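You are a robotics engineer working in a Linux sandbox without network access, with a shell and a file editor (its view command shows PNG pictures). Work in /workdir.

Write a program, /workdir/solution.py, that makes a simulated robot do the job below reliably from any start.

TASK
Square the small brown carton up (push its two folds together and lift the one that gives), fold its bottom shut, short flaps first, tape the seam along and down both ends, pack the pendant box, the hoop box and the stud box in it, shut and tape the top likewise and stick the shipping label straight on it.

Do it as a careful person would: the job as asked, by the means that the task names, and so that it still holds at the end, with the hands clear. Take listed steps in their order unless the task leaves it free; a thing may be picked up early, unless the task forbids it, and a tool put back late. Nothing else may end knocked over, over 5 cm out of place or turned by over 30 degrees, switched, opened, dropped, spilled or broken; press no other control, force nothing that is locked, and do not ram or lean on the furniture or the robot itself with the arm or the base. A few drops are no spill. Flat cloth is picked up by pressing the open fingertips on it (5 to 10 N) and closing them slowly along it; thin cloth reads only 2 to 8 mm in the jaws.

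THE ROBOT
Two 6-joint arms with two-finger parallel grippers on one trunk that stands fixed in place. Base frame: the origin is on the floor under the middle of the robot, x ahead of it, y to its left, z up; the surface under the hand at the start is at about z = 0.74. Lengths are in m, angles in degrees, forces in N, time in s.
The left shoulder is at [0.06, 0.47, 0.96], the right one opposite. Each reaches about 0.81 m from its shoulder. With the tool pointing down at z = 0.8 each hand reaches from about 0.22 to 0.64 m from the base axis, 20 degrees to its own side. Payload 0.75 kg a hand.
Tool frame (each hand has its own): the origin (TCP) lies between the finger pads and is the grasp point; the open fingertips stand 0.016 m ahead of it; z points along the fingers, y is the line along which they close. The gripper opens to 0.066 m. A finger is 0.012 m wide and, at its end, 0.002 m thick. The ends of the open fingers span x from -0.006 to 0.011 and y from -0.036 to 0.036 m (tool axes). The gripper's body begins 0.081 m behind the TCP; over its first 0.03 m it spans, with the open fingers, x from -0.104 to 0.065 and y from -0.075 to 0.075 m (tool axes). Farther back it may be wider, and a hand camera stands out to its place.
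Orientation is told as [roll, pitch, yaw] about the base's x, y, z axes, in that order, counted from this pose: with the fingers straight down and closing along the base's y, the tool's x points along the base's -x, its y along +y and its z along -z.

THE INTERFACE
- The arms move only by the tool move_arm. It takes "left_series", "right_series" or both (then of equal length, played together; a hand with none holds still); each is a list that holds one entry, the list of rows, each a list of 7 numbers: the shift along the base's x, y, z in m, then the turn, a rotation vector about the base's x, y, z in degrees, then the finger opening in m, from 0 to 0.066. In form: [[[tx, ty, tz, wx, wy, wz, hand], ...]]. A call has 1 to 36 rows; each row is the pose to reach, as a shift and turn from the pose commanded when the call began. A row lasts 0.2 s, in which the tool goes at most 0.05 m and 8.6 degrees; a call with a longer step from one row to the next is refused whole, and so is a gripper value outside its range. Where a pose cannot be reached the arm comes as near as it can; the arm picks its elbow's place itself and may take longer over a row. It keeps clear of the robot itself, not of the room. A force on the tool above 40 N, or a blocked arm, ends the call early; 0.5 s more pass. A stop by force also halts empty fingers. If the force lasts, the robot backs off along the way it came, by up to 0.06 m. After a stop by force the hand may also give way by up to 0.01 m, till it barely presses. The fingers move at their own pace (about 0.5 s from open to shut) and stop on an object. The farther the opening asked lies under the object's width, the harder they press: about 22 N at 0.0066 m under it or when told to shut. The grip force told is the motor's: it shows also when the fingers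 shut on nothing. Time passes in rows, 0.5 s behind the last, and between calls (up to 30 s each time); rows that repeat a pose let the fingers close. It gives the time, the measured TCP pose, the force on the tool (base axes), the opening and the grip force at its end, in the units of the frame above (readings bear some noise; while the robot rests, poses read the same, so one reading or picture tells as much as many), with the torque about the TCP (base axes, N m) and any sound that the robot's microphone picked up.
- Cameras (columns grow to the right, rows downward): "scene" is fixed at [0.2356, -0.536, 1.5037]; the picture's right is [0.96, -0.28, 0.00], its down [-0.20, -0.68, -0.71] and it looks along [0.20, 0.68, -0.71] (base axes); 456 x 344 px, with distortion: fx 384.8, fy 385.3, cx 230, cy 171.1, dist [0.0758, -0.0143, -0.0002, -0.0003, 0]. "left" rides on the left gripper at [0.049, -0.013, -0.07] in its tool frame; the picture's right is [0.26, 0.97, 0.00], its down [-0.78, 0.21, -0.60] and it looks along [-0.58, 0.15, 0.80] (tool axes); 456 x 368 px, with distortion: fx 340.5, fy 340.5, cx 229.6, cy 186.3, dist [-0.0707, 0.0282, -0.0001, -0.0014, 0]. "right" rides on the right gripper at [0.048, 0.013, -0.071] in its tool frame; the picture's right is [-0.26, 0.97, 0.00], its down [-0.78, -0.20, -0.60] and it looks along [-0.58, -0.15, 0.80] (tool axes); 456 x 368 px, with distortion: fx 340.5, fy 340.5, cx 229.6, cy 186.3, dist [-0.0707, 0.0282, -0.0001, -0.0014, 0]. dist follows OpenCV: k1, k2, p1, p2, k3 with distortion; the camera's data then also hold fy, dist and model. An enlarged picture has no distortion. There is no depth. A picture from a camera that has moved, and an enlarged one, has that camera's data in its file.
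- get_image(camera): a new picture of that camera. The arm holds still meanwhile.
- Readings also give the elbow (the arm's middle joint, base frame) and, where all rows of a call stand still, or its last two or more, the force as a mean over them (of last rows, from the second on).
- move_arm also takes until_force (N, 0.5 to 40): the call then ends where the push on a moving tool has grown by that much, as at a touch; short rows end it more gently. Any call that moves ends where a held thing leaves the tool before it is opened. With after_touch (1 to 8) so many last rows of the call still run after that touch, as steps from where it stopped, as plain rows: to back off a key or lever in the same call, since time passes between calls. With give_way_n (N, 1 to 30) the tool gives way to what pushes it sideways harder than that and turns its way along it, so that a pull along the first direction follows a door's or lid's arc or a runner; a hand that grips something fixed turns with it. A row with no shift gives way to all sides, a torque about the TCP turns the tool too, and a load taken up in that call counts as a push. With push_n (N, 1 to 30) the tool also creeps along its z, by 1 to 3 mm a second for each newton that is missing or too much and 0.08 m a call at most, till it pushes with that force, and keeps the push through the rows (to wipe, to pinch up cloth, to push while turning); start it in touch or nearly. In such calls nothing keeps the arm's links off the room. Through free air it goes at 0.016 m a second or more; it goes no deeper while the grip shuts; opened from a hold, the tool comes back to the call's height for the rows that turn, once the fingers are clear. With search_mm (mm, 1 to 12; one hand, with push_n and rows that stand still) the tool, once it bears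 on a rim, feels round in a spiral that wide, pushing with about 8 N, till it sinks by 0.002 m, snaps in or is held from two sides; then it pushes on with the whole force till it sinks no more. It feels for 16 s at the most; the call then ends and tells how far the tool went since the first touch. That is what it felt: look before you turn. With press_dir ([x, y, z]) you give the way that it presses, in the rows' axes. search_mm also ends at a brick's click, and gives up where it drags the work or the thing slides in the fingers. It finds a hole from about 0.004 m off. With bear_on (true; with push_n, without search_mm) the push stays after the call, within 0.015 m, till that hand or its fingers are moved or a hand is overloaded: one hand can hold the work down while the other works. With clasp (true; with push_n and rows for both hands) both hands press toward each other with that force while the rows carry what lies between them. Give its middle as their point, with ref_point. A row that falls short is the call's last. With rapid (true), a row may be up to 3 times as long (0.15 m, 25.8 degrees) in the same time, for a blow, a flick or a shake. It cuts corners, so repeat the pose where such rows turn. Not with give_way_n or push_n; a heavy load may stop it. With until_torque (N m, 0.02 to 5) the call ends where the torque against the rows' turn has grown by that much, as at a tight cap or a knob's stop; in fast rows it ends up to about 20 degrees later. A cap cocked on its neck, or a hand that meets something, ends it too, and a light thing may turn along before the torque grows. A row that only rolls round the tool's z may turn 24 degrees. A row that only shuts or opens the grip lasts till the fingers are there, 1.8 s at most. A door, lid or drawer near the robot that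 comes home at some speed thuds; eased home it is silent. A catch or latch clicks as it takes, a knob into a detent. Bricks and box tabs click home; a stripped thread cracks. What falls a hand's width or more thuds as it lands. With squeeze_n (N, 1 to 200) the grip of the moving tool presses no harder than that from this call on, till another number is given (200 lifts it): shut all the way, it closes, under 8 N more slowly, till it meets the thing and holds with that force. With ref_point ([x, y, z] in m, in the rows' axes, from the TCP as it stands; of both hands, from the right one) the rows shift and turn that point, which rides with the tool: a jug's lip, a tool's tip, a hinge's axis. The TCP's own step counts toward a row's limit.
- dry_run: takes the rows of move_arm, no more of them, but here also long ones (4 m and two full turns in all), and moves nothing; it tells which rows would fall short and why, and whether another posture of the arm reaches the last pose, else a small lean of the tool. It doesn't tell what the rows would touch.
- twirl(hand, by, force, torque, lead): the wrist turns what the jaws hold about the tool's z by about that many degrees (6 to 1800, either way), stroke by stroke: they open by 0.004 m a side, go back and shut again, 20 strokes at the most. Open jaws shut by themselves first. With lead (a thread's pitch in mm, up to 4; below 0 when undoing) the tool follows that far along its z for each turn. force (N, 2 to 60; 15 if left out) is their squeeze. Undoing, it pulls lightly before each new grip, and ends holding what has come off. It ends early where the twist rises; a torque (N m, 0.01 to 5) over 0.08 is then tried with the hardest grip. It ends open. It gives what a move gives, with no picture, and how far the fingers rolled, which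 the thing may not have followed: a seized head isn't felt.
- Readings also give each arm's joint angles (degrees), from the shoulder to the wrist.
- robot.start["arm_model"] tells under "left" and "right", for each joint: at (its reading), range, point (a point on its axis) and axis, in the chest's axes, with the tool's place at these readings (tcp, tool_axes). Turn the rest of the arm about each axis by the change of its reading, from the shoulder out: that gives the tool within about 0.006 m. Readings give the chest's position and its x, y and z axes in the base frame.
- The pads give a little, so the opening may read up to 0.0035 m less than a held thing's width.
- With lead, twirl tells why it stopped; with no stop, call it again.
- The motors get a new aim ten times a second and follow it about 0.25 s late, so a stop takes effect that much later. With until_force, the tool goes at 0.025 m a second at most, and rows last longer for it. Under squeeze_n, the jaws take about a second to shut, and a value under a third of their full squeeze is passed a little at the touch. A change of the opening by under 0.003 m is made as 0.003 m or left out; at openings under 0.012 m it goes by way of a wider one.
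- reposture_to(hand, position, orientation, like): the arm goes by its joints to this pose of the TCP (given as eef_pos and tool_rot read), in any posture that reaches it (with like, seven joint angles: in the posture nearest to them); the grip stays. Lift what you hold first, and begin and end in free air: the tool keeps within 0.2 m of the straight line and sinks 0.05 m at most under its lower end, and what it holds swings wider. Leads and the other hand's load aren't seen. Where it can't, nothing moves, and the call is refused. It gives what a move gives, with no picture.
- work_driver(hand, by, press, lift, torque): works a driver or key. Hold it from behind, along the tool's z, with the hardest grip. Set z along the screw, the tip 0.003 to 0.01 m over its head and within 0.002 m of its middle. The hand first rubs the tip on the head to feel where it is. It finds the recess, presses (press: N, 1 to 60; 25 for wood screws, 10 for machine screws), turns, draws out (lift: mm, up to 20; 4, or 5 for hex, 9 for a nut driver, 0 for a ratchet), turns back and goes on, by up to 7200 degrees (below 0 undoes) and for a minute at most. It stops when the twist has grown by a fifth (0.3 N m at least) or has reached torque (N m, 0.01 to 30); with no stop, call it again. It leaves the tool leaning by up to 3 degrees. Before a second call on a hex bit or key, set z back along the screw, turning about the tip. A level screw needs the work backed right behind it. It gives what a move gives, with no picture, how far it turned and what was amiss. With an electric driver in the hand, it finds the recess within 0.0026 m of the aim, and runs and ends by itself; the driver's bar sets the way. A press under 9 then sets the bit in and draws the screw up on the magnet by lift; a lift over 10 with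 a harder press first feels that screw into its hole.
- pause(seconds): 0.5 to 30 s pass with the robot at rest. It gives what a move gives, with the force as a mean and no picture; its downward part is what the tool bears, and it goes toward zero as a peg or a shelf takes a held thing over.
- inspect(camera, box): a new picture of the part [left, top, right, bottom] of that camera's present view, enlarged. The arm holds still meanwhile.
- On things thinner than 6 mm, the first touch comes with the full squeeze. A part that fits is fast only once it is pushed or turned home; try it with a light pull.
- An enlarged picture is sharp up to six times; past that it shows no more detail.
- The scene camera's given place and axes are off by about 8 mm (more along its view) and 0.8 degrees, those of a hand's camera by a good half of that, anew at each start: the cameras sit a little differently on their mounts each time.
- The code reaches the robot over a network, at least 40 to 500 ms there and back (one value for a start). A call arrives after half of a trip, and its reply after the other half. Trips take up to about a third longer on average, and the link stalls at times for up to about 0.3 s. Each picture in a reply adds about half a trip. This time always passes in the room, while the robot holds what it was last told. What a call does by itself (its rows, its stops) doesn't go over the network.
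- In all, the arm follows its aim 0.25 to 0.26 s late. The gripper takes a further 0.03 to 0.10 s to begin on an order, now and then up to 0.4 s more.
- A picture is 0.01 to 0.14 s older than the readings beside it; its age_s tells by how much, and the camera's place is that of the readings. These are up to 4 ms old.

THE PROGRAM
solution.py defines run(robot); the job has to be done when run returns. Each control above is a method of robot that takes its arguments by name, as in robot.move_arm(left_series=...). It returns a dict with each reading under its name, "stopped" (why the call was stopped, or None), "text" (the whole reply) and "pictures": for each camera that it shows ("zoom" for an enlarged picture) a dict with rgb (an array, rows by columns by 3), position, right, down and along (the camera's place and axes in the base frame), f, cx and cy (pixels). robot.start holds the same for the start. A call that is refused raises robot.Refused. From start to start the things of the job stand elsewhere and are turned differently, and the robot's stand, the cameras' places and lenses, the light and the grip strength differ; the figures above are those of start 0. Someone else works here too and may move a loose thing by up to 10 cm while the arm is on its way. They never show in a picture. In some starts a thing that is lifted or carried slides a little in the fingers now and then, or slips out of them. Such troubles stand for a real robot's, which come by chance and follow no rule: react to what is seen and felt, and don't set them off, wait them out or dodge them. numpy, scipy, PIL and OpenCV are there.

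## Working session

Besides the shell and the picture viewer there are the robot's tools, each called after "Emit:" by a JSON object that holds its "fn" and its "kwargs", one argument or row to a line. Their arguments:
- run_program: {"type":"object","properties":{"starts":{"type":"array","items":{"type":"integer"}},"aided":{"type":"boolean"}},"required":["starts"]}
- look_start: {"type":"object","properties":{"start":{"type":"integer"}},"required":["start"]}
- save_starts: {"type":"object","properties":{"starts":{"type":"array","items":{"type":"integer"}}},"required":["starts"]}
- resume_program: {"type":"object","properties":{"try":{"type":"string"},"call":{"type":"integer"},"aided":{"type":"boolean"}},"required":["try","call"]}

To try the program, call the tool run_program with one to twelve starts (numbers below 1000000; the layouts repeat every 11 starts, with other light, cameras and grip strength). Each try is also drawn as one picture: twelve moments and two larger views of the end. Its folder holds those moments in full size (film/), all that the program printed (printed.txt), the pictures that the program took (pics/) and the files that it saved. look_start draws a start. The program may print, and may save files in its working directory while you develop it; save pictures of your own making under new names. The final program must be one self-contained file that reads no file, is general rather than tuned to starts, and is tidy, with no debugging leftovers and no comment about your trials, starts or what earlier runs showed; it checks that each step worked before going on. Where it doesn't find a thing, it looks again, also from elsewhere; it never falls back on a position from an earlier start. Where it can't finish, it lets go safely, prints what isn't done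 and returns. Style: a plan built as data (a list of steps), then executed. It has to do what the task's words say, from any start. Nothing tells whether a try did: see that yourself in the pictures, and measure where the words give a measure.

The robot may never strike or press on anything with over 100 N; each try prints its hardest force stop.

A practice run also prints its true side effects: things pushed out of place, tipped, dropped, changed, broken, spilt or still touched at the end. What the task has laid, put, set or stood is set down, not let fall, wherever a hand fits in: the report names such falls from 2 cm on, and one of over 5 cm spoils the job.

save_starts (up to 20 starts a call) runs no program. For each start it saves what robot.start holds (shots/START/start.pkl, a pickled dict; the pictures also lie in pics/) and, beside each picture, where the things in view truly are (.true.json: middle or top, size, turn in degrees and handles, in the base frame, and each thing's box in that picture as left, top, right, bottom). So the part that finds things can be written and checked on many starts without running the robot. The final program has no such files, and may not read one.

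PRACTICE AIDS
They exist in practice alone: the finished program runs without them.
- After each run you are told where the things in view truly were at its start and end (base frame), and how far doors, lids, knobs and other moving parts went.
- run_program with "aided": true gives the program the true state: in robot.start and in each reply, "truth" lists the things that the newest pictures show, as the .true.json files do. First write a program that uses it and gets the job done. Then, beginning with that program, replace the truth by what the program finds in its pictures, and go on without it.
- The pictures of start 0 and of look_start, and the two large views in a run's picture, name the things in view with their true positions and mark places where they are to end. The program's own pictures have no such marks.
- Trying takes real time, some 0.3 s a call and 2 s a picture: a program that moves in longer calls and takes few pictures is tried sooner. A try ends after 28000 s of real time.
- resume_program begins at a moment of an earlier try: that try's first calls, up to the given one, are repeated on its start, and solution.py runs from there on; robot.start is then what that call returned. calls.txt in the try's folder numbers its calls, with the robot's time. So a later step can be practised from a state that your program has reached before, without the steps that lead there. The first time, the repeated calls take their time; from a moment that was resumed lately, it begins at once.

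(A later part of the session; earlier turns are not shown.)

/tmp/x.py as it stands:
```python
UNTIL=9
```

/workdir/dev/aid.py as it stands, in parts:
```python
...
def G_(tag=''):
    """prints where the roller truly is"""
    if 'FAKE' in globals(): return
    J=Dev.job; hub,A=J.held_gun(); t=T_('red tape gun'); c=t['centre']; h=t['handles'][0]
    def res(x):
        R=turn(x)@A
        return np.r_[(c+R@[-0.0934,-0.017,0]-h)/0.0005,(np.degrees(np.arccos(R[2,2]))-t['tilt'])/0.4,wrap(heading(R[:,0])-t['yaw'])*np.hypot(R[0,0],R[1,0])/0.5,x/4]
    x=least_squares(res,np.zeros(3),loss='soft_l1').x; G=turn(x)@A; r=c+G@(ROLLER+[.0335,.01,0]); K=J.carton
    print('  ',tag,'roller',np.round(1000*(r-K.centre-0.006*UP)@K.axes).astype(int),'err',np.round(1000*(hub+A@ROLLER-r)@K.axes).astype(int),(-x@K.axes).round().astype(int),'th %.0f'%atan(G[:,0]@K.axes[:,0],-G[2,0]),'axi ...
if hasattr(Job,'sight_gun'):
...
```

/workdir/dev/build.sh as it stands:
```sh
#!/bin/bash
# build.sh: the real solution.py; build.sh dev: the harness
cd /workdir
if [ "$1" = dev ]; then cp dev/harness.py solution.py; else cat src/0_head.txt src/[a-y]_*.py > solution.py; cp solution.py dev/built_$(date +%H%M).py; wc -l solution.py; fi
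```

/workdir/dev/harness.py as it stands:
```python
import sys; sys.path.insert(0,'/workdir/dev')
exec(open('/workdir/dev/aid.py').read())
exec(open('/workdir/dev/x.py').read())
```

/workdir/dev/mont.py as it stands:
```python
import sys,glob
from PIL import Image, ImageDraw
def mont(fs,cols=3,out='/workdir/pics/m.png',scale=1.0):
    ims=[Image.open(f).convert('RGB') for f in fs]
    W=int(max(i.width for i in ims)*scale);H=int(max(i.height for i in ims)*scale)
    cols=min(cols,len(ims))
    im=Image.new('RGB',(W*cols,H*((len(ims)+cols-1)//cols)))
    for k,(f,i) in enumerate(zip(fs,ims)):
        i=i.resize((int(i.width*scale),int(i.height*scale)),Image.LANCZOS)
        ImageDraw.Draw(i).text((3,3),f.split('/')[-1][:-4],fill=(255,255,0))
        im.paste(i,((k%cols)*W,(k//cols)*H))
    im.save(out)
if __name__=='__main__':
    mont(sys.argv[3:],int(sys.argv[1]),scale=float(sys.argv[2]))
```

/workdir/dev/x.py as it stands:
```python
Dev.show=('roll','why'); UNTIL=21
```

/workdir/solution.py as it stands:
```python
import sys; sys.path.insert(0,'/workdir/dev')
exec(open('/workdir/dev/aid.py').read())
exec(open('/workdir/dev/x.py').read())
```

```bash
cd /workdir; cat runs/117_start69/log.txt | sed 's/  */ /g;s/\[ /[/g;s/axis u,z//;s/F \[.*roller//' | cut -c1-110 | grep -v 'heard: rip$\|fold [23]' ; python3 dev/mont.py 2 1 $(ls runs/117_start69/pics/*zoom.png | tail -2)
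```

```text
resumed 109_start69/mark_19_66 0.09
 f39 carton s q0.64 [0.403 0.117] [-101, 90, 90, 89, 90, 89] err [0, -2, 0, 0, 0, 0, 0, -1] 0s
RETRY 477 ('check_tape',) Failed('a part of the seam is bare') i:229
 c [0.402 0.119 0.861] yaw -101 phi 90 bB:90 fB:90 lB:90
 f40 carton s q0.64 [0.403 0.117] [-101, 90, 90, 89, 90, 90] err [0, -2, 0, 0, 0, -1, 0, 0] 0s
== 12 ('place_for_taping',) done: call 482 t 668 rss 125
 f41 tape g s q0.73 [0.487 0.522] [17] err [1, -1, 1] 0s
 taken, grip 26 roller [-415 138 -119] err [-3 3 5] [2 2 -1] th -27  [-19 43]
== 13 ('take_gun',) done: call 497 t 687 rss 139
 sight grip [-0.086 -0.026 -0.002] tau 47 roller [137 -3 -16] err [2 -19 0] [-6 -1 0] th 8  [0 -1]
 sight grip [-0.089 -0.026 -0.002] tau 53 roller [137 -2 -17] err [4 1 -3] [0 -1 0] th 8  [0 -1]
== 14 ('raise_gun',) done: call 506 t 701 rss 146
 f42 carton s q0.69 [0.402 0.117] [-101, 89, 90, 89, 89, 91] err [0, -2, 0, 0, 0, -1, -1, 1] 0s
 f43 carton s q0.62 [0.402 0.118] [-101, 89, 90, 90, 91, 90] err [-1, -2, 0, 0, 0, 0, 1, 0] 0s
== 15 ('hold_top',) done: call 516 t 718 rss 148
 519 [0.13 -0.052 8. ]  [128 0 -49] err [1 2 -5] [0 -1 -2] th 7  [2 0]
 521 [0.116 -0.052 8. 3. ]  [115 3 -44] err [-5 2 -3] [0 1 -1] th 5  [1 0]
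 523 [0.116 -0.052 8. 6.3 ]  [114 5 -48] err [-18 1 0] [0 5 0] th 3  [0 0]
 525 [0.116 -0.006 8. 6.3 ]  [116 6 -6] err [-21 1 -1] [0 6 -1] th 6  [0 0]
 527 [0.1 0.022 10. ]  [103 1 25] err [-2 1 -1] [0 0 0] th 10  [0 0]
 529 [0.088 0.022 12. ]  [88 5 25] err [-1 1 -2] [0 0 -1] th 12  [1 0]
 531 [0.083 0.02 12. ]  [82 7 22] err [0 0 -2] [0 0 -1] th 12  [1 0]
 533 [0.083 0.012 12. 0. 12. ]  [79 1 12] err [0 2 -3] [0 0 -1] th 10  [1 1]
 535 [0.075 0.012 14. 0. 12. ]  [72 -1 11] err [-1 1 -2] [0 0 0] th 12  [0 1]
== 16 ('start_tape',) done: call 536 t 735 rss 148
 539 [0.04 0.012 18. 0. 12. ]  [33 0 12] err [0 0 -3] [0 0 -1] th 14  [1 1]
 # 540 heard: rip, rip
 541 [-0.01 0.012 24. 0. 12. ]  [-21 -2 12] err [0 1 -3] [0 0 1] th 18  [-2 1]
 # 542 heard: rip, rip
 543 [-0.07 0.012 38. 0. 12. ]  [-85 2 11] err [1 -1 -3] [0 0 -1] th 27  [-2 0]
 f44 carton sr q0.62 [0.401 0.118] [-101, 90, 90, 90, 90, 90] err [-1, -2, 1, 0, 0, 0, 0, 0] 1s
== 17 ('run_tape',) done: call 550 t 754 rss 143
 552 [-0.122 -0.003 63. ]  [-132 2 -7] err [5 6 -1] [2 -1 1] th 60  [-1 2]
 554 [-0.13 -0.008 63. ]  [-139 0 -11] err [4 4 -2] [2 0 0] th 61  [-1 2]
 556 [-0.116 -0.008 63. -3. ]  [-118 -6 -11] err [7 5 2] [2 -2 1] th 63  [-2 2]
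 558 [-0.116 -0.008 63. -7.5 ]  [-114 -8 -19] err [13 0 13] [2 -6 -1] th 63  [-2 3]
 560 [-0.116 -0.041 63. -7.5 ]  [-114 -7 -51] err [14 1 15] [2 -6 -1] th 63  [-1 4]
 562 [-0.116 -0.041 50. -7.5 ]  [-114 -7 -44] err [16 0 12] [2 -7 -1] th 52  [-1 3]
 564 [-0.116 -0.041 38. -7.5 ]  [-113 -6 -40] err [18 0 9] [1 -6 -1] th 42  [0 3]
 # 565 heard: snap
 566 [-0.116 -0.041 30. -7.5 ]  [-117 -5 -39] err [21 1 8] [1 -7 0] th 35  [0 2]
== 18 ('end_tape',) done: call 571 t 782 rss 143
== 19 ('lay_gun',) done: call 581 t 800 rss 143
 f45 carton s q0.49 [0.401 0.117] [-99, 90, 90, 90, 92, 89] err [0, 1, 1, 1, 0, 0, 2, -1] 0s
== 20 ('check_tape',) done: call 583 t 801 rss 171
 f46 tape g sl q0.66 [0.495 0.526] [16] err [0, 1, 0] 1s
== 21 ('restore_gun',) done: call 586 t 803 rss 145
END t 803
```

View /workdir/pics/m.png

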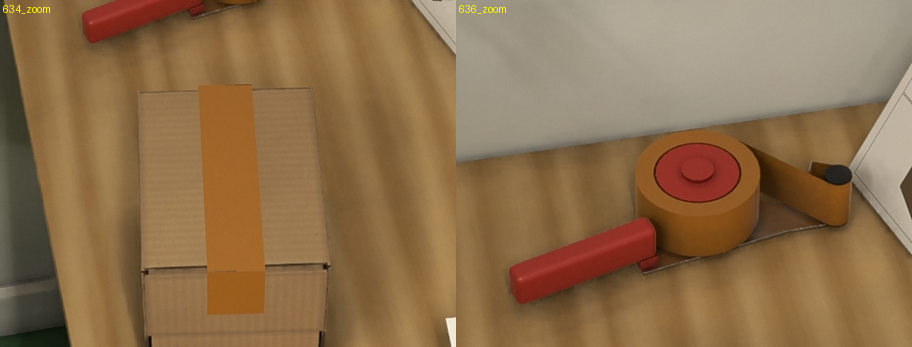

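```bash
cd /workdir; echo "Dev.show=('roll','why')" > dev/x.py; dev/build.sh; cat > dev/unused.py <<'E'
import ast,re,collections
s=open('/workdir/solution.py').read(); t=ast.parse(s); words=collections.Counter(re.findall(r'[A-Za-z_]\w*',s))
names=[]
for n in ast.walk(t):
    if isinstance(n,(ast.FunctionDef,ast.ClassDef)): names.append(n.name)
    if isinstance(n,(ast.Import,ast.ImportFrom)): names+=[(a.asname or a.name) for a in n.names]
    if isinstance(n,ast.Name) and isinstance(n.ctx,ast.Store): names.append(n.id)
    if isinstance(n,ast.Attribute) and isinstance(n.ctx,ast.Store): names.append(n.attr)
print('once:',sorted({n for n in names if words[n]<2}))
for f in ast.walk(t):
    if isinstance(f,ast.FunctionDef):
        st={n.id for n in ast.walk(f) if isinstance(n,ast.Name) and isinstance(n.ctx,ast.Store)}|{a.arg for a in f.args.args}
        ld={n.id for n in ast.walk(f) if isinstance(n,ast.Name) and isinstance(n.ctx,ast.Load)}
        if st-ld-{'_','self'}: print(f.name,st-ld-{'_','self'})
print('longest line',max(map(len,s.split('\n'))))
E
python3 dev/unused.py
```

```text
2226 solution.py
once: ['least_squares', 'on_level']
peel_route {'hand'}
route {'hand'}
route {'hand'}
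route {'hand'}
route {'hand'}
longest line 150
```

Emit:
{"fn": "run_program", "kwargs": {
  "starts": [1006,1007,1008,1009,1010,1011]
}}

```text
start 1006: the program ran to its end; ended at 1057 s after 681 calls; force stops 3, the hardest at 42 N; side effects: none; picture: runs/118_start1006/film.png
truly, at the start (base frame, m): pendant box middle [0.284, -0.09, 0.757], turned -120.0 degrees; small brown carton inside top [0.28, 0.275, 0.818], turned -90.0 degrees; hoop box middle [0.411, -0.108, 0.757], turned -145.0 degrees; stud box middle [0.503, 0.13, 0.757], turned 129.0 degrees; shipping label middle [0.513, -0.05, 0.815], turned -90.0 degrees; small brown carton left top flap middle [0.4, 0.3, 0.748], turned to 0.0 degrees (shut 90.0, open 0.0); small brown carton front top flap middle [0.404, 0.275, 0.742], turned to 0.0 degrees (shut 90.0, open 0.0); small brown carton left wall middle [0.32, 0.3, 0.748], turned to 2.0 degrees (shut 90.0, open 0.0); small brown carton back top flap middle [0.404, 0.125, 0.751], turned to 0.0 degrees (shut 90.0, open 0.0); small brown carton back wall middle [0.32, 0.125, 0.751], turned to 178.0 degrees (shut 90.0, open 0.0); small brown carton left bottom flap middle [0.24, 0.3, 0.748], turned to 0.0 degrees (shut 90.0, open 0.0); small brown carton right top flap middle [0.4, 0.1, 0.744], turned to -0.0 degrees (shut 90.0, open 0.0); small brown carton right wall middle [0.32, 0.1, 0.744], turned to 2.0 degrees (shut 90.0, open 0.0); small brown carton back bottom flap middle [0.236, 0.125, 0.751], turned to 0.0 degrees (shut 90.0, open 0.0); label feeder middle [0.551, -0.05, 0.777], turned -90.0 degrees; red tape gun middle [0.354, 0.504, 0.769], turned 10.0 degrees
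truly, at the end (base frame, m): small brown carton middle [0.26, 0.151, 0.861], turned -104.0 degrees; pendant box middle [0.295, -0.597, 0.757], turned -90.0 degrees; small brown carton inside top [0.334, 0.133, 0.901], turned -104.0 degrees; hoop box middle [0.293, -0.488, 0.757], turned -90.0 degrees; stud box middle [0.292, -0.384, 0.757], turned -88.0 degrees; shipping label middle [0.513, -0.05, 0.815], turned -90.0 degrees; red tape gun middle [0.361, 0.508, 0.769], turned 16.0 degrees; small brown carton left wall middle [0.359, 0.231, 0.861], turned to 89.8 degrees (shut 90.0, open 0.0); small brown carton front bottom flap middle [0.297, 0.142, 0.906], turned to 90.3 degrees (shut 90.0, open 0.0); small brown carton left top flap middle [0.36, 0.23, 0.781], turned to 1.3 degrees (shut 90.0, open 0.0); small brown carton back bottom flap middle [0.372, 0.123, 0.907], turned to 90.2 degrees (shut 90.0, open 0.0); small brown carton front top flap middle [0.266, 0.15, 0.777], turned to 8.4 degrees (shut 90.0, open 0.0); hook bar middle [0.447, -0.52, 0.748], turned -90.0 degrees; small brown carton back wall middle [0.409, 0.114, 0.861], turned to 90.2 degrees (shut 90.0, open 0.0); small brown carton right bottom flap middle [0.319, 0.071, 0.903], turned to 90.0 degrees (shut 90.0, open 0.0)
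truly, parts that move: small brown carton left top flap turns from 90 (shut) to 0 (open) degrees: 0 at the start, 0 to 2.5 on the way, 1.3 at the end; small brown carton front top flap turns from 90 (shut) to 0 (open) degrees: 0 at the start, -0.9 to 8.4 on the way, 8.4 at the end; small brown carton left wall turns from 90 (shut) to 0 (open) degrees: 2 at the start, 2 to 135 on the way, 89.8 at the end; small brown carton back top flap turns from 90 (shut) to 0 (open) degrees: 0 at the start, -12.2 to 2.6 on the way, -1.1 at the end; small brown carton back wall turns from 90 (shut) to 0 (open) degrees: 178 at the start, 45 to 178 on the way, 90.2 at the end; small brown carton left bottom flap turns from 90 (shut) to 0 (open) degrees: 0 at the start, 0 to 95.8 on the way, 90 at the end; small brown carton right top flap turns from 90 (shut) to 0 (open) degrees: -0 at the start, -1.2 to -0 on the way, -0.6 at the end; small brown carton right wall turns from 90 (shut) to 0 (open) degrees: 2 at the start, 2 to 135 on the way, 89.8 at the end
end_tape: the tape is not cut
start_tape: the tape does not stick to the wall
place_for_taping: stopped in row 2 (left hand): the force on the tool passed its limit at 41 N (the readings are from after the stop); the commanded pose is now the measured one
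start_tape: the tape does not stick to the wall
Not done: tape the bottom; put the tape gun back; turn the carton over; pack the pendant box; pack the hoop box; pack the stud box; fold the top shut; tape the top; put the tape gun back; take the label; stick the label on

start 1007: the program ran to its end; ended at 1303 s after 813 calls; force stops 0; side effects: none; picture: runs/118_start1007/film.png
truly, at the start (base frame, m): small brown carton middle [0.503, 0.249, 0.742], turned -84.0 degrees; pendant box middle [0.326, -0.148, 0.757], turned -89.0 degrees; small brown carton inside top [0.464, 0.245, 0.818], turned -84.0 degrees; hoop box middle [0.521, -0.03, 0.757], turned 5.0 degrees; stud box middle [0.41, -0.189, 0.757], turned -104.0 degrees; shipping label middle [0.622, -0.084, 0.815], turned -106.0 degrees; small brown carton back bottom flap middle [0.434, 0.091, 0.751], turned to 0.0 degrees (shut 90.0, open 0.0); small brown carton front bottom flap middle [0.42, 0.24, 0.742], turned to 0.0 degrees (shut 90.0, open 0.0); small brown carton left bottom flap middle [0.421, 0.266, 0.748], turned to 0.0 degrees (shut 90.0, open 0.0); small brown carton right bottom flap middle [0.441, 0.067, 0.744], turned to -0.0 degrees (shut 90.0, open 0.0); small brown carton back wall middle [0.518, 0.099, 0.751], turned to 178.0 degrees (shut 90.0, open 0.0); small brown carton left wall middle [0.501, 0.274, 0.748], turned to 2.0 degrees (shut 90.0, open 0.0); small brown carton left top flap middle [0.58, 0.281, 0.748], turned to 0.0 degrees (shut 90.0, open 0.0); small brown carton back top flap middle [0.601, 0.107, 0.751], turned to 0.0 degrees (shut 90.0, open 0.0); small brown carton front top flap middle [0.587, 0.257, 0.742], turned to 0.0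 degrees (shut 90.0, open 0.0); small brown carton right top flap middle [0.6, 0.082, 0.744], turned to -0.0 degrees (shut 90.0, open 0.0)
truly, at the end (base frame, m): small brown carton middle [0.476, 0.114, 0.787], turned -100.0 degrees; shipping label middle [0.363, 0.14, 0.835], turned -11.0 degrees; red tape gun middle [0.452, 0.51, 0.769], turned 16.0 degrees; small brown carton left wall middle [0.419, 0.228, 0.787], turned to 89.5 degrees (shut 90.0, open 0.0); small brown carton left top flap middle [0.412, 0.19, 0.829], turned to 89.9 degrees (shut 90.0, open 0.0); small brown carton back top flap middle [0.362, 0.134, 0.833], turned to 90.2 degrees (shut 90.0, open 0.0); small brown carton back wall middle [0.325, 0.141, 0.787], turned to 90.5 degrees (shut 90.0, open 0.0); small brown carton front top flap middle [0.438, 0.121, 0.833], turned to 90.2 degrees (shut 90.0, open 0.0); small brown carton back bottom flap middle [0.362, 0.134, 0.742], turned to 90.0 degrees (shut 90.0, open 0.0)
truly, parts that move: small brown carton back bottom flap turns from 90 (shut) to 0 (open) degrees: 0 at the start, -0.2 to 90.3 on the way, 90 at the end; small brown carton front bottom flap turns from 90 (shut) to 0 (open) degrees: 0 at the start, -1 to 90.3 on the way, 90 at the end; small brown carton left bottom flap turns from 90 (shut) to 0 (open) degrees: 0 at the start, 0 to 95.7 on the way, 89.7 at the end; small brown carton right bottom flap turns from 90 (shut) to 0 (open) degrees: -0 at the start, -0 to 95.5 on the way, 89.7 at the end; small brown carton back wall turns from 90 (shut) to 0 (open) degrees: 178 at the start, 45 to 178 on the way, 90.5 at the end; small brown carton left wall turns from 90 (shut) to 0 (open) degrees: 2 at the start, 2 to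 135 on the way, 89.5 at the end; small brown carton left top flap turns from 90 (shut) to 0 (open) degrees: 0 at the start, 0 to 95.3 on the way, 89.9 at the end; small brown carton back top flap turns from 90 (shut) to 0 (open) degrees: 0 at the start, -1.2 to 90.3 on the way, 90.2 at the end

start 1008: the program ran to its end; ended at 1114 s after 684 calls; force stops 0; side effects: none; picture: runs/118_start1008/film.png
truly, at the start (base frame, m): pendant box middle [0.26, -0.044, 0.757], turned 0.0 degrees; small brown carton inside top [0.33, 0.275, 0.818], turned -90.0 degrees; hoop box middle [0.549, 0.082, 0.757], turned -180.0 degrees; stud box middle [0.413, -0.146, 0.757], turned 34.0 degrees; shipping label middle [0.563, -0.05, 0.815], turned -90.0 degrees; small brown carton left wall middle [0.37, 0.3, 0.748], turned to 2.0 degrees (shut 90.0, open 0.0); small brown carton left bottom flap middle [0.29, 0.3, 0.748], turned to 0.0 degrees (shut 90.0, open 0.0); small brown carton left top flap middle [0.45, 0.3, 0.748], turned to 0.0 degrees (shut 90.0, open 0.0); small brown carton front bottom flap middle [0.286, 0.275, 0.742], turned to 0.0 degrees (shut 90.0, open 0.0); small brown carton front top flap middle [0.454, 0.275, 0.742], turned to 0.0 degrees (shut 90.0, open 0.0); red tape gun middle [0.404, 0.504, 0.769], turned 10.0 degrees; small brown carton back wall middle [0.37, 0.125, 0.751], turned to 178.0 degrees (shut 90.0, open 0.0); hook bar middle [0.497, -0.52, 0.748], turned -90.0 degrees; small brown carton back bottom flap middle [0.286, 0.125, 0.751], turned to 0.0 degrees (shut 90.0, open 0.0); small brown carton back top flap middle [0.454, 0.125, 0.751], turned to 0.0 degrees (shut 90.0, open 0.0); rack foot middle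 [0.605, -0.52, 0.859], turned -90.0 degrees
truly, at the end (base frame, m): small brown carton inside top [0.679, 0.564, 0.901], turned -176.0 degrees; stud box middle [0.291, -0.592, 0.757], turned 91.0 degrees; shipping label middle [0.563, -0.05, 0.815], turned -90.0 degrees; red tape gun middle [0.408, 0.506, 0.769], turned 16.0 degrees; small brown carton right wall middle [0.581, 0.557, 0.861], turned to 92.4 degrees (shut 90.0, open 0.0); small brown carton right bottom flap middle [0.619, 0.562, 0.903], turned to 89.7 degrees (shut 90.0, open 0.0); small brown carton right top flap middle [0.582, 0.558, 0.782], turned to 1.5 degrees (shut 90.0, open 0.0); hook bar middle [0.497, -0.52, 0.748], turned -90.0 degrees
truly, parts that move: small brown carton left wall turns from 90 (shut) to 0 (open) degrees: 2 at the start, 2 to 135 on the way, 89.8 at the end; small brown carton left bottom flap turns from 90 (shut) to 0 (open) degrees: 0 at the start, 0 to 97.3 on the way, 89.7 at the end; small brown carton left top flap turns from 90 (shut) to 0 (open) degrees: 0 at the start, 0 to 0 on the way, 0 at the end; small brown carton front bottom flap turns from 90 (shut) to 0 (open) degrees: 0 at the start, -0.8 to 90.3 on the way, 89.4 at the end; small brown carton front top flap turns from 90 (shut) to 0 (open) degrees: 0 at the start, -2 to 1.4 on the way, 1.1 at the end; small brown carton back wall turns from 90 (shut) to 0 (open) degrees: 178 at the start, 45 to 178 on the way, 87.6 at the end; small brown carton back bottom flap turns from 90 (shut) to 0 (open) degrees: 0 at the start, 0 to 90.3 on the way, 89.4 at the end; small brown carton back top flap turns from 90 (shut) to 0 (open) degrees: 0 at the start, 0 to 3.8 on the way, 1.2 at the end
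overbend: the carton has sprung back
end_tape: the tape does not stick to the wall
place_for_taping: the carton is not to be seen
place_for_taping: the carton is not to be seen
place_for_taping: the carton is not to be seen
Not done: tape the bottom; put the tape gun back; turn the carton over; pack the pendant box; pack the hoop box; pack the stud box; fold the top shut; tape the top; put the tape gun back; take the label; stick the label on

start 1009: the program ran to its end; ended at 1144 s after 766 calls; force stops 3, the hardest at 45 N; side effects: none; picture: runs/118_start1009/film.png
truly, at the start (base frame, m): pendant box middle [0.268, 0.061, 0.757], turned 78.0 degrees; small brown carton inside top [0.355, 0.357, 0.818], turned -97.0 degrees; hoop box middle [0.376, -0.038, 0.757], turned 11.0 degrees; stud box middle [0.581, 0.184, 0.757], turned -147.0 degrees; shipping label middle [0.581, 0.043, 0.815], turned -86.0 degrees; small brown carton right bottom flap middle [0.295, 0.188, 0.744], turned to -0.0 degrees (shut 90.0, open 0.0); small brown carton right wall middle [0.374, 0.178, 0.744], turned to 2.0 degrees (shut 90.0, open 0.0); small brown carton back bottom flap middle [0.294, 0.213, 0.751], turned to 0.0 degrees (shut 90.0, open 0.0); small brown carton back wall middle [0.377, 0.203, 0.751], turned to 178.0 degrees (shut 90.0, open 0.0); small brown carton right top flap middle [0.453, 0.169, 0.744], turned to -0.0 degrees (shut 90.0, open 0.0); small brown carton left wall middle [0.397, 0.377, 0.748], turned to 2.0 degrees (shut 90.0, open 0.0); small brown carton left top flap middle [0.477, 0.368, 0.748], turned to 0.0 degrees (shut 90.0, open 0.0); black fan pendant middle [0.505, -0.165, 0.77], turned -90.0 degrees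; small brown carton back top flap middle [0.46, 0.193, 0.751], turned to 0.0 degrees (shut 90.0, open 0.0); small brown carton front top flap middle [0.478, 0.342, 0.742], turned to 0.0 degrees (shut 90.0, open 0.0); small brown carton left bottom flap middle [0.318, 0.386, 0.748], turned to 0.0 degrees (shut 90.0, open 0.0)
truly, at the end (base frame, m): small brown carton middle [0.31, 0.199, 0.861], turned -92.0 degrees; small brown carton inside top [0.387, 0.196, 0.901], turned -92.0 degrees; hoop box middle [0.296, -0.6, 0.757], turned 90.0 degrees; shipping label middle [0.581, 0.043, 0.815], turned -86.0 degrees; small brown carton left wall middle [0.392, 0.297, 0.861], turned to 89.4 degrees (shut 90.0, open 0.0); small brown carton left bottom flap middle [0.39, 0.259, 0.903], turned to 89.7 degrees (shut 90.0, open 0.0); small brown carton front bottom flap middle [0.349, 0.198, 0.907], turned to 90.0 degrees (shut 90.0, open 0.0); small brown carton back bottom flap middle [0.426, 0.193, 0.908], turned to 89.1 degrees (shut 90.0, open 0.0); small brown carton front top flap middle [0.314, 0.199, 0.778], turned to 5.8 degrees (shut 90.0, open 0.0); red tape gun middle [0.41, 0.666, 0.769], turned 10.0 degrees; small brown carton right bottom flap middle [0.385, 0.132, 0.903], turned to 89.7 degrees (shut 90.0, open 0.0); small brown carton back wall middle [0.464, 0.191, 0.861], turned to 90.6 degrees (shut 90.0, open 0.0); small brown carton right wall middle [0.383, 0.094, 0.861], turned to 89.4 degrees (shut 90.0, open 0.0)
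truly, parts that move: small brown carton right bottom flap turns from 90 (shut) to 0 (open) degrees: -0 at the start, -0 to 94.3 on the way, 89.7 at the end; small brown carton right wall turns from 90 (shut) to 0 (open) degrees: 2 at the start, 2 to 135 on the way, 89.4 at the end; small brown carton back bottom flap turns from 90 (shut) to 0 (open) degrees: 0 at the start, -1.5 to 90.3 on the way, 89.1 at the end; small brown carton back wall turns from 90 (shut) to 0 (open) degrees: 178 at the start, 45 to 178 on the way, 90.6 at the end; small brown carton right top flap turns from 90 (shut) to 0 (open) degrees: -0 at the start, -8 to 1.4 on the way, -1.3 at the end; small brown carton left wall turns from 90 (shut) to 0 (open) degrees: 2 at the start, 2 to 135 on the way, 89.4 at the end; small brown carton left top flap turns from 90 (shut) to 0 (open) degrees: 0 at the start, -0.1 to 2.4 on the way, 1.4 at the end; small brown carton back top flap turns from 90 (shut) to 0 (open) degrees: 0 at the start, -0.6 to 2.7 on the way, 1.1 at the end
lay_gun: stopped (left hand): the held thing left the tool; the commanded pose is now the measured one
end_tape: the tape does not stick to the wall
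start_tape: the tape does not stick to the wall
roll: stopped in row 3 (right hand): the force on the tool passed its limit at 40 N (the readings are from after the stop); the commanded pose is now the measured one
start_tape: the tape does not stick to the wall
Not done: tape the bottom; put the tape gun back; turn the carton over; pack the pendant box; pack the hoop box; pack the stud box; fold the top shut; tape the top; put the tape gun back; take the label; stick the label on

start 1010: the program ran to its end; ended at 979 s after 540 calls; force stops 1, the hardest at 48 N; side effects: none; picture: runs/118_start1010/film.png
truly, at the start (base frame, m): pendant box middle [0.392, 0.043, 0.757], turned -158.0 degrees; small brown carton inside top [0.349, 0.346, 0.819], turned -92.0 degrees; hoop box middle [0.363, -0.093, 0.757], turned 152.0 degrees; stud box middle [0.539, -0.011, 0.757], turned 48.0 degrees; shipping label middle [0.658, 0.084, 0.815], turned -90.0 degrees; small brown carton left wall middle [0.389, 0.37, 0.748], turned to 2.0 degrees (shut 90.0, open 0.0); small brown carton left bottom flap middle [0.309, 0.372, 0.748], turned to 0.0 degrees (shut 90.0, open 0.0); small brown carton left top flap middle [0.469, 0.368, 0.748], turned to 0.0 degrees (shut 90.0, open 0.0); small brown carton front bottom flap middle [0.305, 0.347, 0.742], turned to -0.0 degrees (shut 90.0, open 0.0); small brown carton front top flap middle [0.472, 0.342, 0.742], turned to -0.0 degrees (shut 90.0, open 0.0); red tape gun middle [0.454, 0.604, 0.769], turned 10.0 degrees; small brown carton right wall middle [0.384, 0.17, 0.744], turned to 2.0 degrees (shut 90.0, open 0.0); small brown carton back wall middle [0.385, 0.195, 0.751], turned to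 178.0 degrees (shut 90.0, open 0.0); small brown carton back bottom flap middle [0.301, 0.197, 0.751], turned to 0.0 degrees (shut 90.0, open 0.0); small brown carton right top flap middle [0.464, 0.168, 0.744], turned to -0.0 degrees (shut 90.0, open 0.0); small brown carton back top flap middle [0.468, 0.193, 0.751], turned to 0.0 degrees (shut 90.0, open 0.0)
truly, at the end (base frame, m): small brown carton middle [0.475, 0.393, 0.844], turned 19.0 degrees; pendant box middle [0.321, -0.494, 0.757], turned -90.0 degrees; hoop box middle [0.322, -0.601, 0.757], turned 90.0 degrees; stud box middle [0.323, -0.382, 0.757], turned 89.0 degrees; shipping label middle [0.658, 0.084, 0.815], turned -90.0 degrees; small brown carton front bottom flap middle [0.496, 0.451, 0.842], turned to 86.6 degrees (shut 90.0, open 0.0); small brown carton right wall middle [0.552, 0.42, 0.945], turned to 87.4 degrees (shut 90.0, open 0.0); small brown carton front top flap middle [0.503, 0.314, 0.844], turned to -0.4 degrees (shut 90.0, open 0.0); small brown carton right top flap middle [0.578, 0.345, 0.945], turned to 0.1 degrees (shut 90.0, open 0.0); small brown carton back bottom flap middle [0.569, 0.475, 0.845], turned to 89.0 degrees (shut 90.0, open 0.0); red tape gun middle [0.477, 0.6, 0.769], turned 2.0 degrees; small brown carton left wall middle [0.544, 0.417, 0.742], turned to 87.4 degrees (shut 90.0, open 0.0); small brown carton left top flap middle [0.57, 0.342, 0.743], turned to 1.2 degrees (shut 90.0, open 0.0); small brown carton back top flap middle [0.648, 0.365, 0.843], turned to 0.2 degrees (shut 90.0, open 0.0)
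truly, parts that move: small brown carton left wall turns from 90 (shut) to 0 (open) degrees: 2 at the start, 2 to 135 on the way, 87.4 at the end; small brown carton left bottom flap turns from 90 (shut) to 0 (open) degrees: 0 at the start, 0 to 95.7 on the way, 89.6 at the end; small brown carton left top flap turns from 90 (shut) to 0 (open) degrees: 0 at the start, 0 to 1.3 on the way, 1.2 at the end; small brown carton front bottom flap turns from 90 (shut) to 0 (open) degrees: -0 at the start, -0.3 to 90.3 on the way, 86.6 at the end; small brown carton front top flap turns from 90 (shut) to 0 (open) degrees: -0 at the start, -2.4 to 6.6 on the way, -0.4 at the end; small brown carton right wall turns from 90 (shut) to 0 (open) degrees: 2 at the start, 2 to 135 on the way, 87.4 at the end; small brown carton back wall turns from 90 (shut) to 0 (open) degrees: 178 at the start, 45 to 178 on the way, 92.6 at the end; small brown carton back bottom flap turns from 90 (shut) to 0 (open) degrees: 0 at the start, -0.4 to 90.3 on the way, 89 at the end
end_tape: the tape does not stick to the wall
place_for_taping: the carton is not to be seen
place_for_taping: stopped (left hand): the force on the tool passed its limit at 48 N (the readings are from after the stop); the commanded pose is now the measured one
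place_for_taping: the carton is not to be seen
Not done: tape the bottom; put the tape gun back; turn the carton over; pack the pendant box; pack the hoop box; pack the stud box; fold the top shut; tape the top; put the tape gun back; take the label; stick the label on

start 1011: the program ran to its end; ended at 1263 s after 674 calls; force stops 1, the hardest at 43 N; side effects: none; picture: runs/118_start1011/film.png
truly, at the start (base frame, m): pendant box middle [0.347, 0.066, 0.757], turned 19.0 degrees; small brown carton inside top [0.286, 0.181, 0.819], turned 8.0 degrees; hoop box middle [0.242, -0.11, 0.757], turned -96.0 degrees; stud box middle [0.395, -0.042, 0.757], turned -25.0 degrees; shipping label middle [0.57, -0.018, 0.815], turned -106.0 degrees; small brown carton back wall middle [0.428, 0.241, 0.751], turned to 178.0 degrees (shut 90.0, open 0.0); small brown carton left wall middle [0.255, 0.216, 0.748], turned to 2.0 degrees (shut 90.0, open 0.0); small brown carton back top flap middle [0.416, 0.324, 0.751], turned to 0.0 degrees (shut 90.0, open 0.0); small brown carton back bottom flap middle [0.44, 0.159, 0.751], turned to 0.0 degrees (shut 90.0, open 0.0); black fan pendant middle [0.455, -0.315, 0.77], turned -90.0 degrees; small brown carton left top flap middle [0.244, 0.295, 0.748], turned to 0.0 degrees (shut 90.0, open 0.0); small brown carton left bottom flap middle [0.266, 0.137, 0.748], turned to 0.0 degrees (shut 90.0, open 0.0); small brown carton front bottom flap middle [0.292, 0.137, 0.742], turned to -0.0 degrees (shut 90.0, open 0.0); gold fan pendant middle [0.491, -0.315, 0.77], turned -90.0 degrees; label feeder middle [0.607, -0.029, 0.777], turned -106.0 degrees; copper fan pendant middle [0.527,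 -0.315, 0.77], turned -90.0 degrees
truly, at the end (base frame, m): small brown carton middle [0.44, 0.546, 0.861], turned -90.0 degrees; pendant box middle [0.288, -0.384, 0.757], turned 89.0 degrees; small brown carton inside top [0.517, 0.547, 0.901], turned -90.0 degrees; hoop box middle [0.285, -0.601, 0.757], turned -90.0 degrees; stud box middle [0.284, -0.494, 0.757], turned -91.0 degrees; shipping label middle [0.57, -0.018, 0.815], turned -106.0 degrees; small brown carton front bottom flap middle [0.478, 0.547, 0.907], turned to 90.1 degrees (shut 90.0, open 0.0); red tape gun middle [0.239, 0.268, 0.789], turned 84.0 degrees; small brown carton right bottom flap middle [0.518, 0.483, 0.903], turned to 90.0 degrees (shut 90.0, open 0.0); small brown carton right wall middle [0.518, 0.445, 0.861], turned to 89.5 degrees (shut 90.0, open 0.0); small brown carton front top flap middle [0.444, 0.546, 0.778], turned to 6.1 degrees (shut 90.0, open 0.0); small brown carton back bottom flap middle [0.556, 0.546, 0.907], turned to 90.3 degrees (shut 90.0, open 0.0); small brown carton right top flap middle [0.518, 0.444, 0.781], turned to -0.6 degrees (shut 90.0, open 0.0); small brown carton back wall middle [0.594, 0.547, 0.861], turned to 90.5 degrees (shut 90.0, open 0.0); small brown carton left top flap middle [0.516, 0.648, 0.781], turned to 1.0 degrees (shut 90.0, open 0.0); hook bar middle [0.447, -0.52, 0.748], turned -90.0 degrees
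truly, parts that move: small brown carton back wall turns from 90 (shut) to 0 (open) degrees: 178 at the start, 45 to 178 on the way, 90.5 at the end; small brown carton left wall turns from 90 (shut) to 0 (open) degrees: 2 at the start, 2 to 135 on the way, 89.5 at the end; small brown carton back top flap turns from 90 (shut) to 0 (open) degrees: 0 at the start, -9 to 3.3 on the way, -9 at the end; small brown carton back bottom flap turns from 90 (shut) to 0 (open) degrees: 0 at the start, 0 to 90.3 on the way, 90.3 at the end; small brown carton left top flap turns from 90 (shut) to 0 (open) degrees: 0 at the start, 0 to 1 on the way, 1 at the end; small brown carton left bottom flap turns from 90 (shut) to 0 (open) degrees: 0 at the start, 0 to 97.6 on the way, 90 at the end; small brown carton front bottom flap turns from 90 (shut) to 0 (open) degrees: -0 at the start, -0.7 to 90.4 on the way, 90.1 at the end; small brown carton front top flap turns from 90 (shut) to 0 (open) degrees: -0 at the start, -0.6 to 6.1 on the way, 6.1 at the end
end_tape: the tape does not stick to the wall
end_tape: the tape does not stick to the wall
place_for_taping: the carton is not to be seen
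place_for_taping: the left hand has no posture for [0.595 0.34  0.892]
Not done: tape the bottom; put the tape gun back; turn the carton over; pack the pendant box; pack the hoop box; pack the stud box; fold the top shut; tape the top; put the tape gun back; take the label; stick the label on
```

```bash
cd /workdir
for s in 1008 1010; do python3 - <<E
L=[l.split() for l in open('runs/118_start$s/calls.txt')]
print($s,' '.join(f"{l[0]}{l[3][0]}" for l in L[400:560] if l[3]!='move_arm'))
E
done; ls runs/118_start1008/film runs/118_start1010/film | tr '\n' ' '; ls runs/118_start1008/pics | grep png | sort -n | tail -32 | tr '\n' ' '; ls runs/118_start1010/pics | grep png | sort -n | tail -32 | tr '\n' ' '
```

```text
1008 406r 407r 408r 409r 410r 411i 412r 413r 415r 416r 417i 418r 419r 429i 430r 431r 433r 434r 435r 436r 437i 438r 447r 448r 449r 450r 451r 452r 453g 454i 456i 458r 459r 460r 461r 462r 463r 469i 485r 491i 521r 522r 523r 527r 528r 529r 530r 531r 532r 533i 534i 536r 537g 538r 540r 541r 542g 543r 544r 545i 546r 547g 548r 549r 550r 551g 552r 553r 554i 555r 556g 557r 558r 559r 560g
1010 407r 408r 409r 413r 414r 415r 416r 417r 418r 419i 420i 422r 423g 424r 426r 427r 428g 429r 430r 431i 432r 433g 434r 435r 436r 437g 438r 439r 440i 441r 442g 443r 444r 445r 446g 447r 448r 449r 450g 451r 452g 453r 454r 455r 456g 457r 458r 459g 460r 461g 462r 463g 464r 465g 466r 467r 468r 471r 472r 473r 474r 477r 478r 479r 480r 482r 483r 484i 485r 486r 487r 488r 489i 490r 491g 492r 494r 495r 496g 497r 498r 499i 500r 501g 502r 503r 504r 505g 506r 507r 508i 509r 510g 511r 512r 513r 514g 515r 516r 517r 518g 519r 520g 521r 522r 523r 524g 525r 526r 527g 528r 529g 530r 531g 532r 533g 534r 535r 536r 539r 540r
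runs/118_start1008/film: 00_0s.png 01_29s.png 02_64s.png 03_102s.png 04_180s.png 05_252s.png 06_390s.png 07_541s.png 08_714s.png 09_837s.png 10_986s.png 11_1114s.png  runs/118_start1010/film: 00_0s.png 01_33s.png 02_59s.png 03_95s.png 04_168s.png 05_239s.png 06_299s.png 07_419s.png 08_579s.png 09_758s.png 10_848s.png 11_979s.png 641_left.png 645_right.png 648_zoom.png 650_left.png 654_right.png 657_zoom.png 659_left.png 663_right.png 668_left.png 670_left.png 672_left.png 675_right.png 677_right.png 679_right.png 681_right.png 689_zoom.png 690_zoom.png 692_left.png 696_right.png 700_zoom.png 702_left.png 706_right.png 709_zoom.png 711_left.png 715_right.png 719_left.png 721_left.png 723_left.png 726_right.png 728_right.png 730_right.png 733_right.png 470_left.png 475_right.png 479_zoom.png 481_left.png 485_right.png 488_zoom.png 490_left.png 494_right.png 499_left.png 501_left.png 505_left.png 508_right.png 510_right.png 512_right.png 514_right.png 534_zoom.png 539_zoom.png 541_left.png 546_right.png 549_zoom.png 552_left.png 556_right.png 559_zoom.png 561_left.png 565_right.png 569_left.png 571_left.png 576_left.png 579_right.png 581_right.png 583_right.png 585_right.png 
```

```bash
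cd /workdir; echo "Dev.show=('roll','why'); UNTIL=18; Dev.attempts=2
_lg=Job.let_go
def lg(s):
    if 'tape gun' not in s.bot.blocks: raise SystemExit
    _lg(s)
Job.let_go=lg
_run=run
def run(robot):
    try: _run(robot)
    except SystemExit: pass" > dev/x.py; dev/build.sh dev; python3 dev/mont.py 3 0.8 runs/118_start1010/film/0[6-8]*.png runs/118_start1008/film/0[7-9]*.png
```

```text
(no output)
```

Emit:
{"fn": "run_program", "kwargs": {
  "starts": [1008,1010],
  "aided": true
}}

```text
start 1008: the program ran to its end; ended at 826 s after 549 calls; force stops 0; side effects: tape gun is still touched; picture: runs/119_start1008/film.png
truly, at the start (base frame, m): pendant box middle [0.26, -0.044, 0.757], turned 0.0 degrees; small brown carton inside top [0.33, 0.275, 0.818], turned -90.0 degrees; hoop box middle [0.549, 0.082, 0.757], turned -180.0 degrees; stud box middle [0.413, -0.146, 0.757], turned 34.0 degrees; shipping label middle [0.563, -0.05, 0.815], turned -90.0 degrees; small brown carton left wall middle [0.37, 0.3, 0.748], turned to 2.0 degrees (shut 90.0, open 0.0); small brown carton left bottom flap middle [0.29, 0.3, 0.748], turned to 0.0 degrees (shut 90.0, open 0.0); small brown carton left top flap middle [0.45, 0.3, 0.748], turned to 0.0 degrees (shut 90.0, open 0.0); small brown carton front bottom flap middle [0.286, 0.275, 0.742], turned to 0.0 degrees (shut 90.0, open 0.0); small brown carton front top flap middle [0.454, 0.275, 0.742], turned to 0.0 degrees (shut 90.0, open 0.0); red tape gun middle [0.404, 0.504, 0.769], turned 10.0 degrees; small brown carton back wall middle [0.37, 0.125, 0.751], turned to 178.0 degrees (shut 90.0, open 0.0); hook bar middle [0.497, -0.52, 0.748], turned -90.0 degrees; small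 brown carton back bottom flap middle [0.286, 0.125, 0.751], turned to 0.0 degrees (shut 90.0, open 0.0); small brown carton back top flap middle [0.454, 0.125, 0.751], turned to 0.0 degrees (shut 90.0, open 0.0); rack foot middle [0.605, -0.52, 0.859], turned -90.0 degrees
truly, at the end (base frame, m): small brown carton middle [0.316, 0.138, 0.861], turned -100.0 degrees; small brown carton inside top [0.392, 0.125, 0.901], turned -100.0 degrees; stud box middle [0.289, -0.591, 0.757], turned 91.0 degrees; shipping label middle [0.563, -0.05, 0.815], turned -90.0 degrees; red tape gun middle [0.445, 0.383, 1.08], turned -100.0 degrees; small brown carton left wall middle [0.409, 0.225, 0.861], turned to 89.6 degrees (shut 90.0, open 0.0); small brown carton back bottom flap middle [0.43, 0.118, 0.907], turned to 90.3 degrees (shut 90.0, open 0.0); small brown carton front bottom flap middle [0.354, 0.132, 0.907], turned to 90.0 degrees (shut 90.0, open 0.0); small brown carton back wall middle [0.467, 0.111, 0.861], turned to 90.4 degrees (shut 90.0, open 0.0); leaflet middle [0.739, 0.28, 0.873], turned -90.0 degrees; small brown carton right bottom flap middle [0.381, 0.062, 0.903], turned to 90.0 degrees (shut 90.0, open 0.0); hook bar middle [0.497, -0.52, 0.748], turned -90.0 degrees
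truly, parts that move: small brown carton left wall turns from 90 (shut) to 0 (open) degrees: 2 at the start, 2 to 135 on the way, 89.6 at the end; small brown carton left bottom flap turns from 90 (shut) to 0 (open) degrees: 0 at the start, 0 to 97.3 on the way, 90 at the end; small brown carton left top flap turns from 90 (shut) to 0 (open) degrees: 0 at the start, 0 to 0 on the way, 0 at the end; small brown carton front bottom flap turns from 90 (shut) to 0 (open) degrees: 0 at the start, -1.2 to 90.3 on the way, 90 at the end; small brown carton front top flap turns from 90 (shut) to 0 (open) degrees: 0 at the start, -0.4 to 3.5 on the way, 0.5 at the end; small brown carton back wall turns from 90 (shut) to 0 (open) degrees: 178 at the start, 45 to 178 on the way, 90.4 at the end; small brown carton back bottom flap turns from 90 (shut) to 0 (open) degrees: 0 at the start, 0 to 90.3 on the way, 90.3 at the end; small brown carton back top flap turns from 90 (shut) to 0 (open) degrees: 0 at the start, -1.9 to 3.7 on the way, 0.8 at the end
RETRY 246 ('overbend',) Failed('the carton has sprung back') g:133
END t 826

start 1010: the program ran to its end; ended at 223 s after 124 calls; force stops 0; side effects: none; picture: runs/119_start1010/film.png
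truly, at the start (base frame, m): pendant box middle [0.392, 0.043, 0.757], turned -158.0 degrees; small brown carton inside top [0.349, 0.346, 0.819], turned -92.0 degrees; hoop box middle [0.363, -0.093, 0.757], turned 152.0 degrees; stud box middle [0.539, -0.011, 0.757], turned 48.0 degrees; shipping label middle [0.658, 0.084, 0.815], turned -90.0 degrees; small brown carton left wall middle [0.389, 0.37, 0.748], turned to 2.0 degrees (shut 90.0, open 0.0); small brown carton left bottom flap middle [0.309, 0.372, 0.748], turned to 0.0 degrees (shut 90.0, open 0.0); small brown carton left top flap middle [0.469, 0.368, 0.748], turned to 0.0 degrees (shut 90.0, open 0.0); small brown carton front bottom flap middle [0.305, 0.347, 0.742], turned to -0.0 degrees (shut 90.0, open 0.0); small brown carton front top flap middle [0.472, 0.342, 0.742], turned to -0.0 degrees (shut 90.0, open 0.0); red tape gun middle [0.454, 0.604, 0.769], turned 10.0 degrees; small brown carton right wall middle [0.384, 0.17, 0.744], turned to 2.0 degrees (shut 90.0, open 0.0); small brown carton back wall middle [0.385, 0.195, 0.751], turned to 178.0 degrees (shut 90.0, open 0.0); small brown carton back bottom flap middle [0.301, 0.197, 0.751], turned to 0.0 degrees (shut 90.0, open 0.0); small brown carton right top flap middle [0.464, 0.168, 0.744], turned to -0.0 degrees (shut 90.0, open 0.0); small brown carton back top flap middle [0.468, 0.193, 0.751], turned to 0.0 degrees (shut 90.0, open 0.0)
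truly, at the end (base frame, m): pendant box middle [0.322, -0.495, 0.757], turned -90.0 degrees; small brown carton inside top [0.349, 0.346, 0.819], turned -92.0 degrees; hoop box middle [0.323, -0.601, 0.757], turned 89.0 degrees; stud box middle [0.585, 0.062, 0.757], turned 47.0 degrees; shipping label middle [0.658, 0.084, 0.815], turned -90.0 degrees; small brown carton left bottom flap middle [0.309, 0.372, 0.748], turned to 0.0 degrees (shut 90.0, open 0.0); small brown carton front bottom flap middle [0.305, 0.347, 0.742], turned to -0.0 degrees (shut 90.0, open 0.0); small brown carton left wall middle [0.389, 0.37, 0.748], turned to 2.0 degrees (shut 90.0, open 0.0); small brown carton left top flap middle [0.469, 0.368, 0.748], turned to 0.0 degrees (shut 90.0, open 0.0); red tape gun middle [0.454, 0.604, 0.769], turned 10.0 degrees; small brown carton front top flap middle [0.472, 0.342, 0.742], turned to -0.0 degrees (shut 90.0, open 0.0); small brown carton back bottom flap middle [0.301, 0.197, 0.751], turned to 0.0 degrees (shut 90.0, open 0.0); small brown carton back wall middle [0.385, 0.195, 0.751], turned to 178.0 degrees (shut 90.0, open 0.0); small brown carton right bottom flap middle [0.304, 0.172, 0.744], turned to -0.0 degrees (shut 90.0, open 0.0); small brown carton right wall middle [0.384, 0.17, 0.744], turned to 2.0 degrees (shut 90.0, open 0.0); small brown carton back top flap middle [0.468, 0.193, 0.751], turned to 0.0 degrees (shut 90.0, open 0.0)
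truly, parts that move: small brown carton left wall turns from 90 (shut) to 0 (open) degrees: 2 at the start, 2 to 2 on the way, 2 at the end; small brown carton left bottom flap turns from 90 (shut) to 0 (open) degrees: 0 at the start, 0 to 0 on the way, 0 at the end; small brown carton left top flap turns from 90 (shut) to 0 (open) degrees: 0 at the start, 0 to 0 on the way, 0 at the end; small brown carton front bottom flap turns from 90 (shut) to 0 (open) degrees: -0 at the start, -0 to -0 on the way, -0 at the end; small brown carton front top flap turns from 90 (shut) to 0 (open) degrees: -0 at the start, -0 to -0 on the way, -0 at the end; small brown carton right wall turns from 90 (shut) to 0 (open) degrees: 2 at the start, 2 to 2 on the way, 2 at the end; small brown carton back wall turns from 90 (shut) to 0 (open) degrees: 178 at the start, 178 to 178 on the way, 178 at the end; small brown carton back bottom flap turns from 90 (shut) to 0 (open) degrees: 0 at the start, 0 to 0 on the way, 0 at the end
RETRY 117 ('clear_boxes',) Failed('no hand gets at the stud box') f:64 f:43 e:200 e:179 e:196
STOP 123 ('clear_boxes',) Failed('no hand gets at the stud box') f:64 f:36 e:213 e:200 e:179 e:196
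```

```bash
cd /workdir; for s in 1008 1010; do sed -n "/'start_tape',) done/,\$p" runs/119_start$s/log.txt | sed 's/  */ /g;s/\[ /[/g;s/axis u,z//' | cut -c1-120 | grep -v 'fold [23]' | head -34; done
```

```text
== 16 ('start_tape',) done: call 511 t 773 rss 224
 # 513 heard: rip
 514 [0.04 0.012 18. 0. 12. ] F [5. -8. 5.] roller [38 -1 12] err [-3 0 -1] [0 1 0] th 16  [-1 1]
 # 515 heard: rip, rip
 516 [-0.01 0.012 24. 0. 12. ] F [4. -7. 6.] roller [-16 2 12] err [-3 0 -1] [0 2 -1] th 20  [-1 1]
 # 517 heard: rip, rip
 518 [-0.07 0.012 38. 0. 12. ] F [6. -5. 5.] roller [-77 1 12] err [-4 0 -2] [0 2 0] th 29  [-3 0]
 f41 carton sr q0.59 [0.402 0.123] [-102, 90, 90, 90, 92, 91] err [-1, -1, 1, 0, 0, 0, 2, 1] 1s
== 17 ('run_tape',) done: call 527 t 795 rss 224
 # 528 heard: rip
 529 [-0.122 -0.003 63. ] F [-7. -3. -4.] roller [-130 8 -3] err [1 4 -2] [1 1 1] th 62  [-2 0]
 531 [-0.13 -0.008 63. ] F [1. -1. 0.] roller [-137 2 -9] err [2 2 -1] [1 1 1] th 62  [-2 0]
 533 [-0.116 -0.008 63. -3. ] F [2. 2. -0.] roller [-116 -3 -7] err [2 2 1] [1 1 1] th 64  [-3 0]
 # 534 heard: rip
 535 [-0.116 -0.008 63. -7.5 ] F [1. 6. -1.] roller [-110 -11 -10] err [7 3 6] [1 -2 1] th 67  [-4 1]
 # 536 heard: rip
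 537 [-0.116 -0.041 63. -7.5 ] F [1. 5. -0.] roller [-110 -11 -41] err [7 4 8] [1 -2 2] th 67  [-5 1]
 # 538 heard: rip
 539 [-0.116 -0.041 50. -7.5 ] F [2. 6. -11.] roller [-110 -8 -37] err [9 3 6] [1 -2 2] th 56  [-4 1]
 541 [-0.116 -0.041 38. -7.5 ] F [2. 6. -10.] roller [-109 -8 -33] err [11 3 6] [1 -3 0] th 45  [-2 2]
 # 542 heard: snap
 543 [-0.116 -0.041 30. -7.5 ] F [2. 7. -10.] roller [-108 -5 -31] err [10 2 5] [1 -3 0] th 38  [0 2]
== 18 ('end_tape',) done: call 549 t 826 rss 224
END t 826
```

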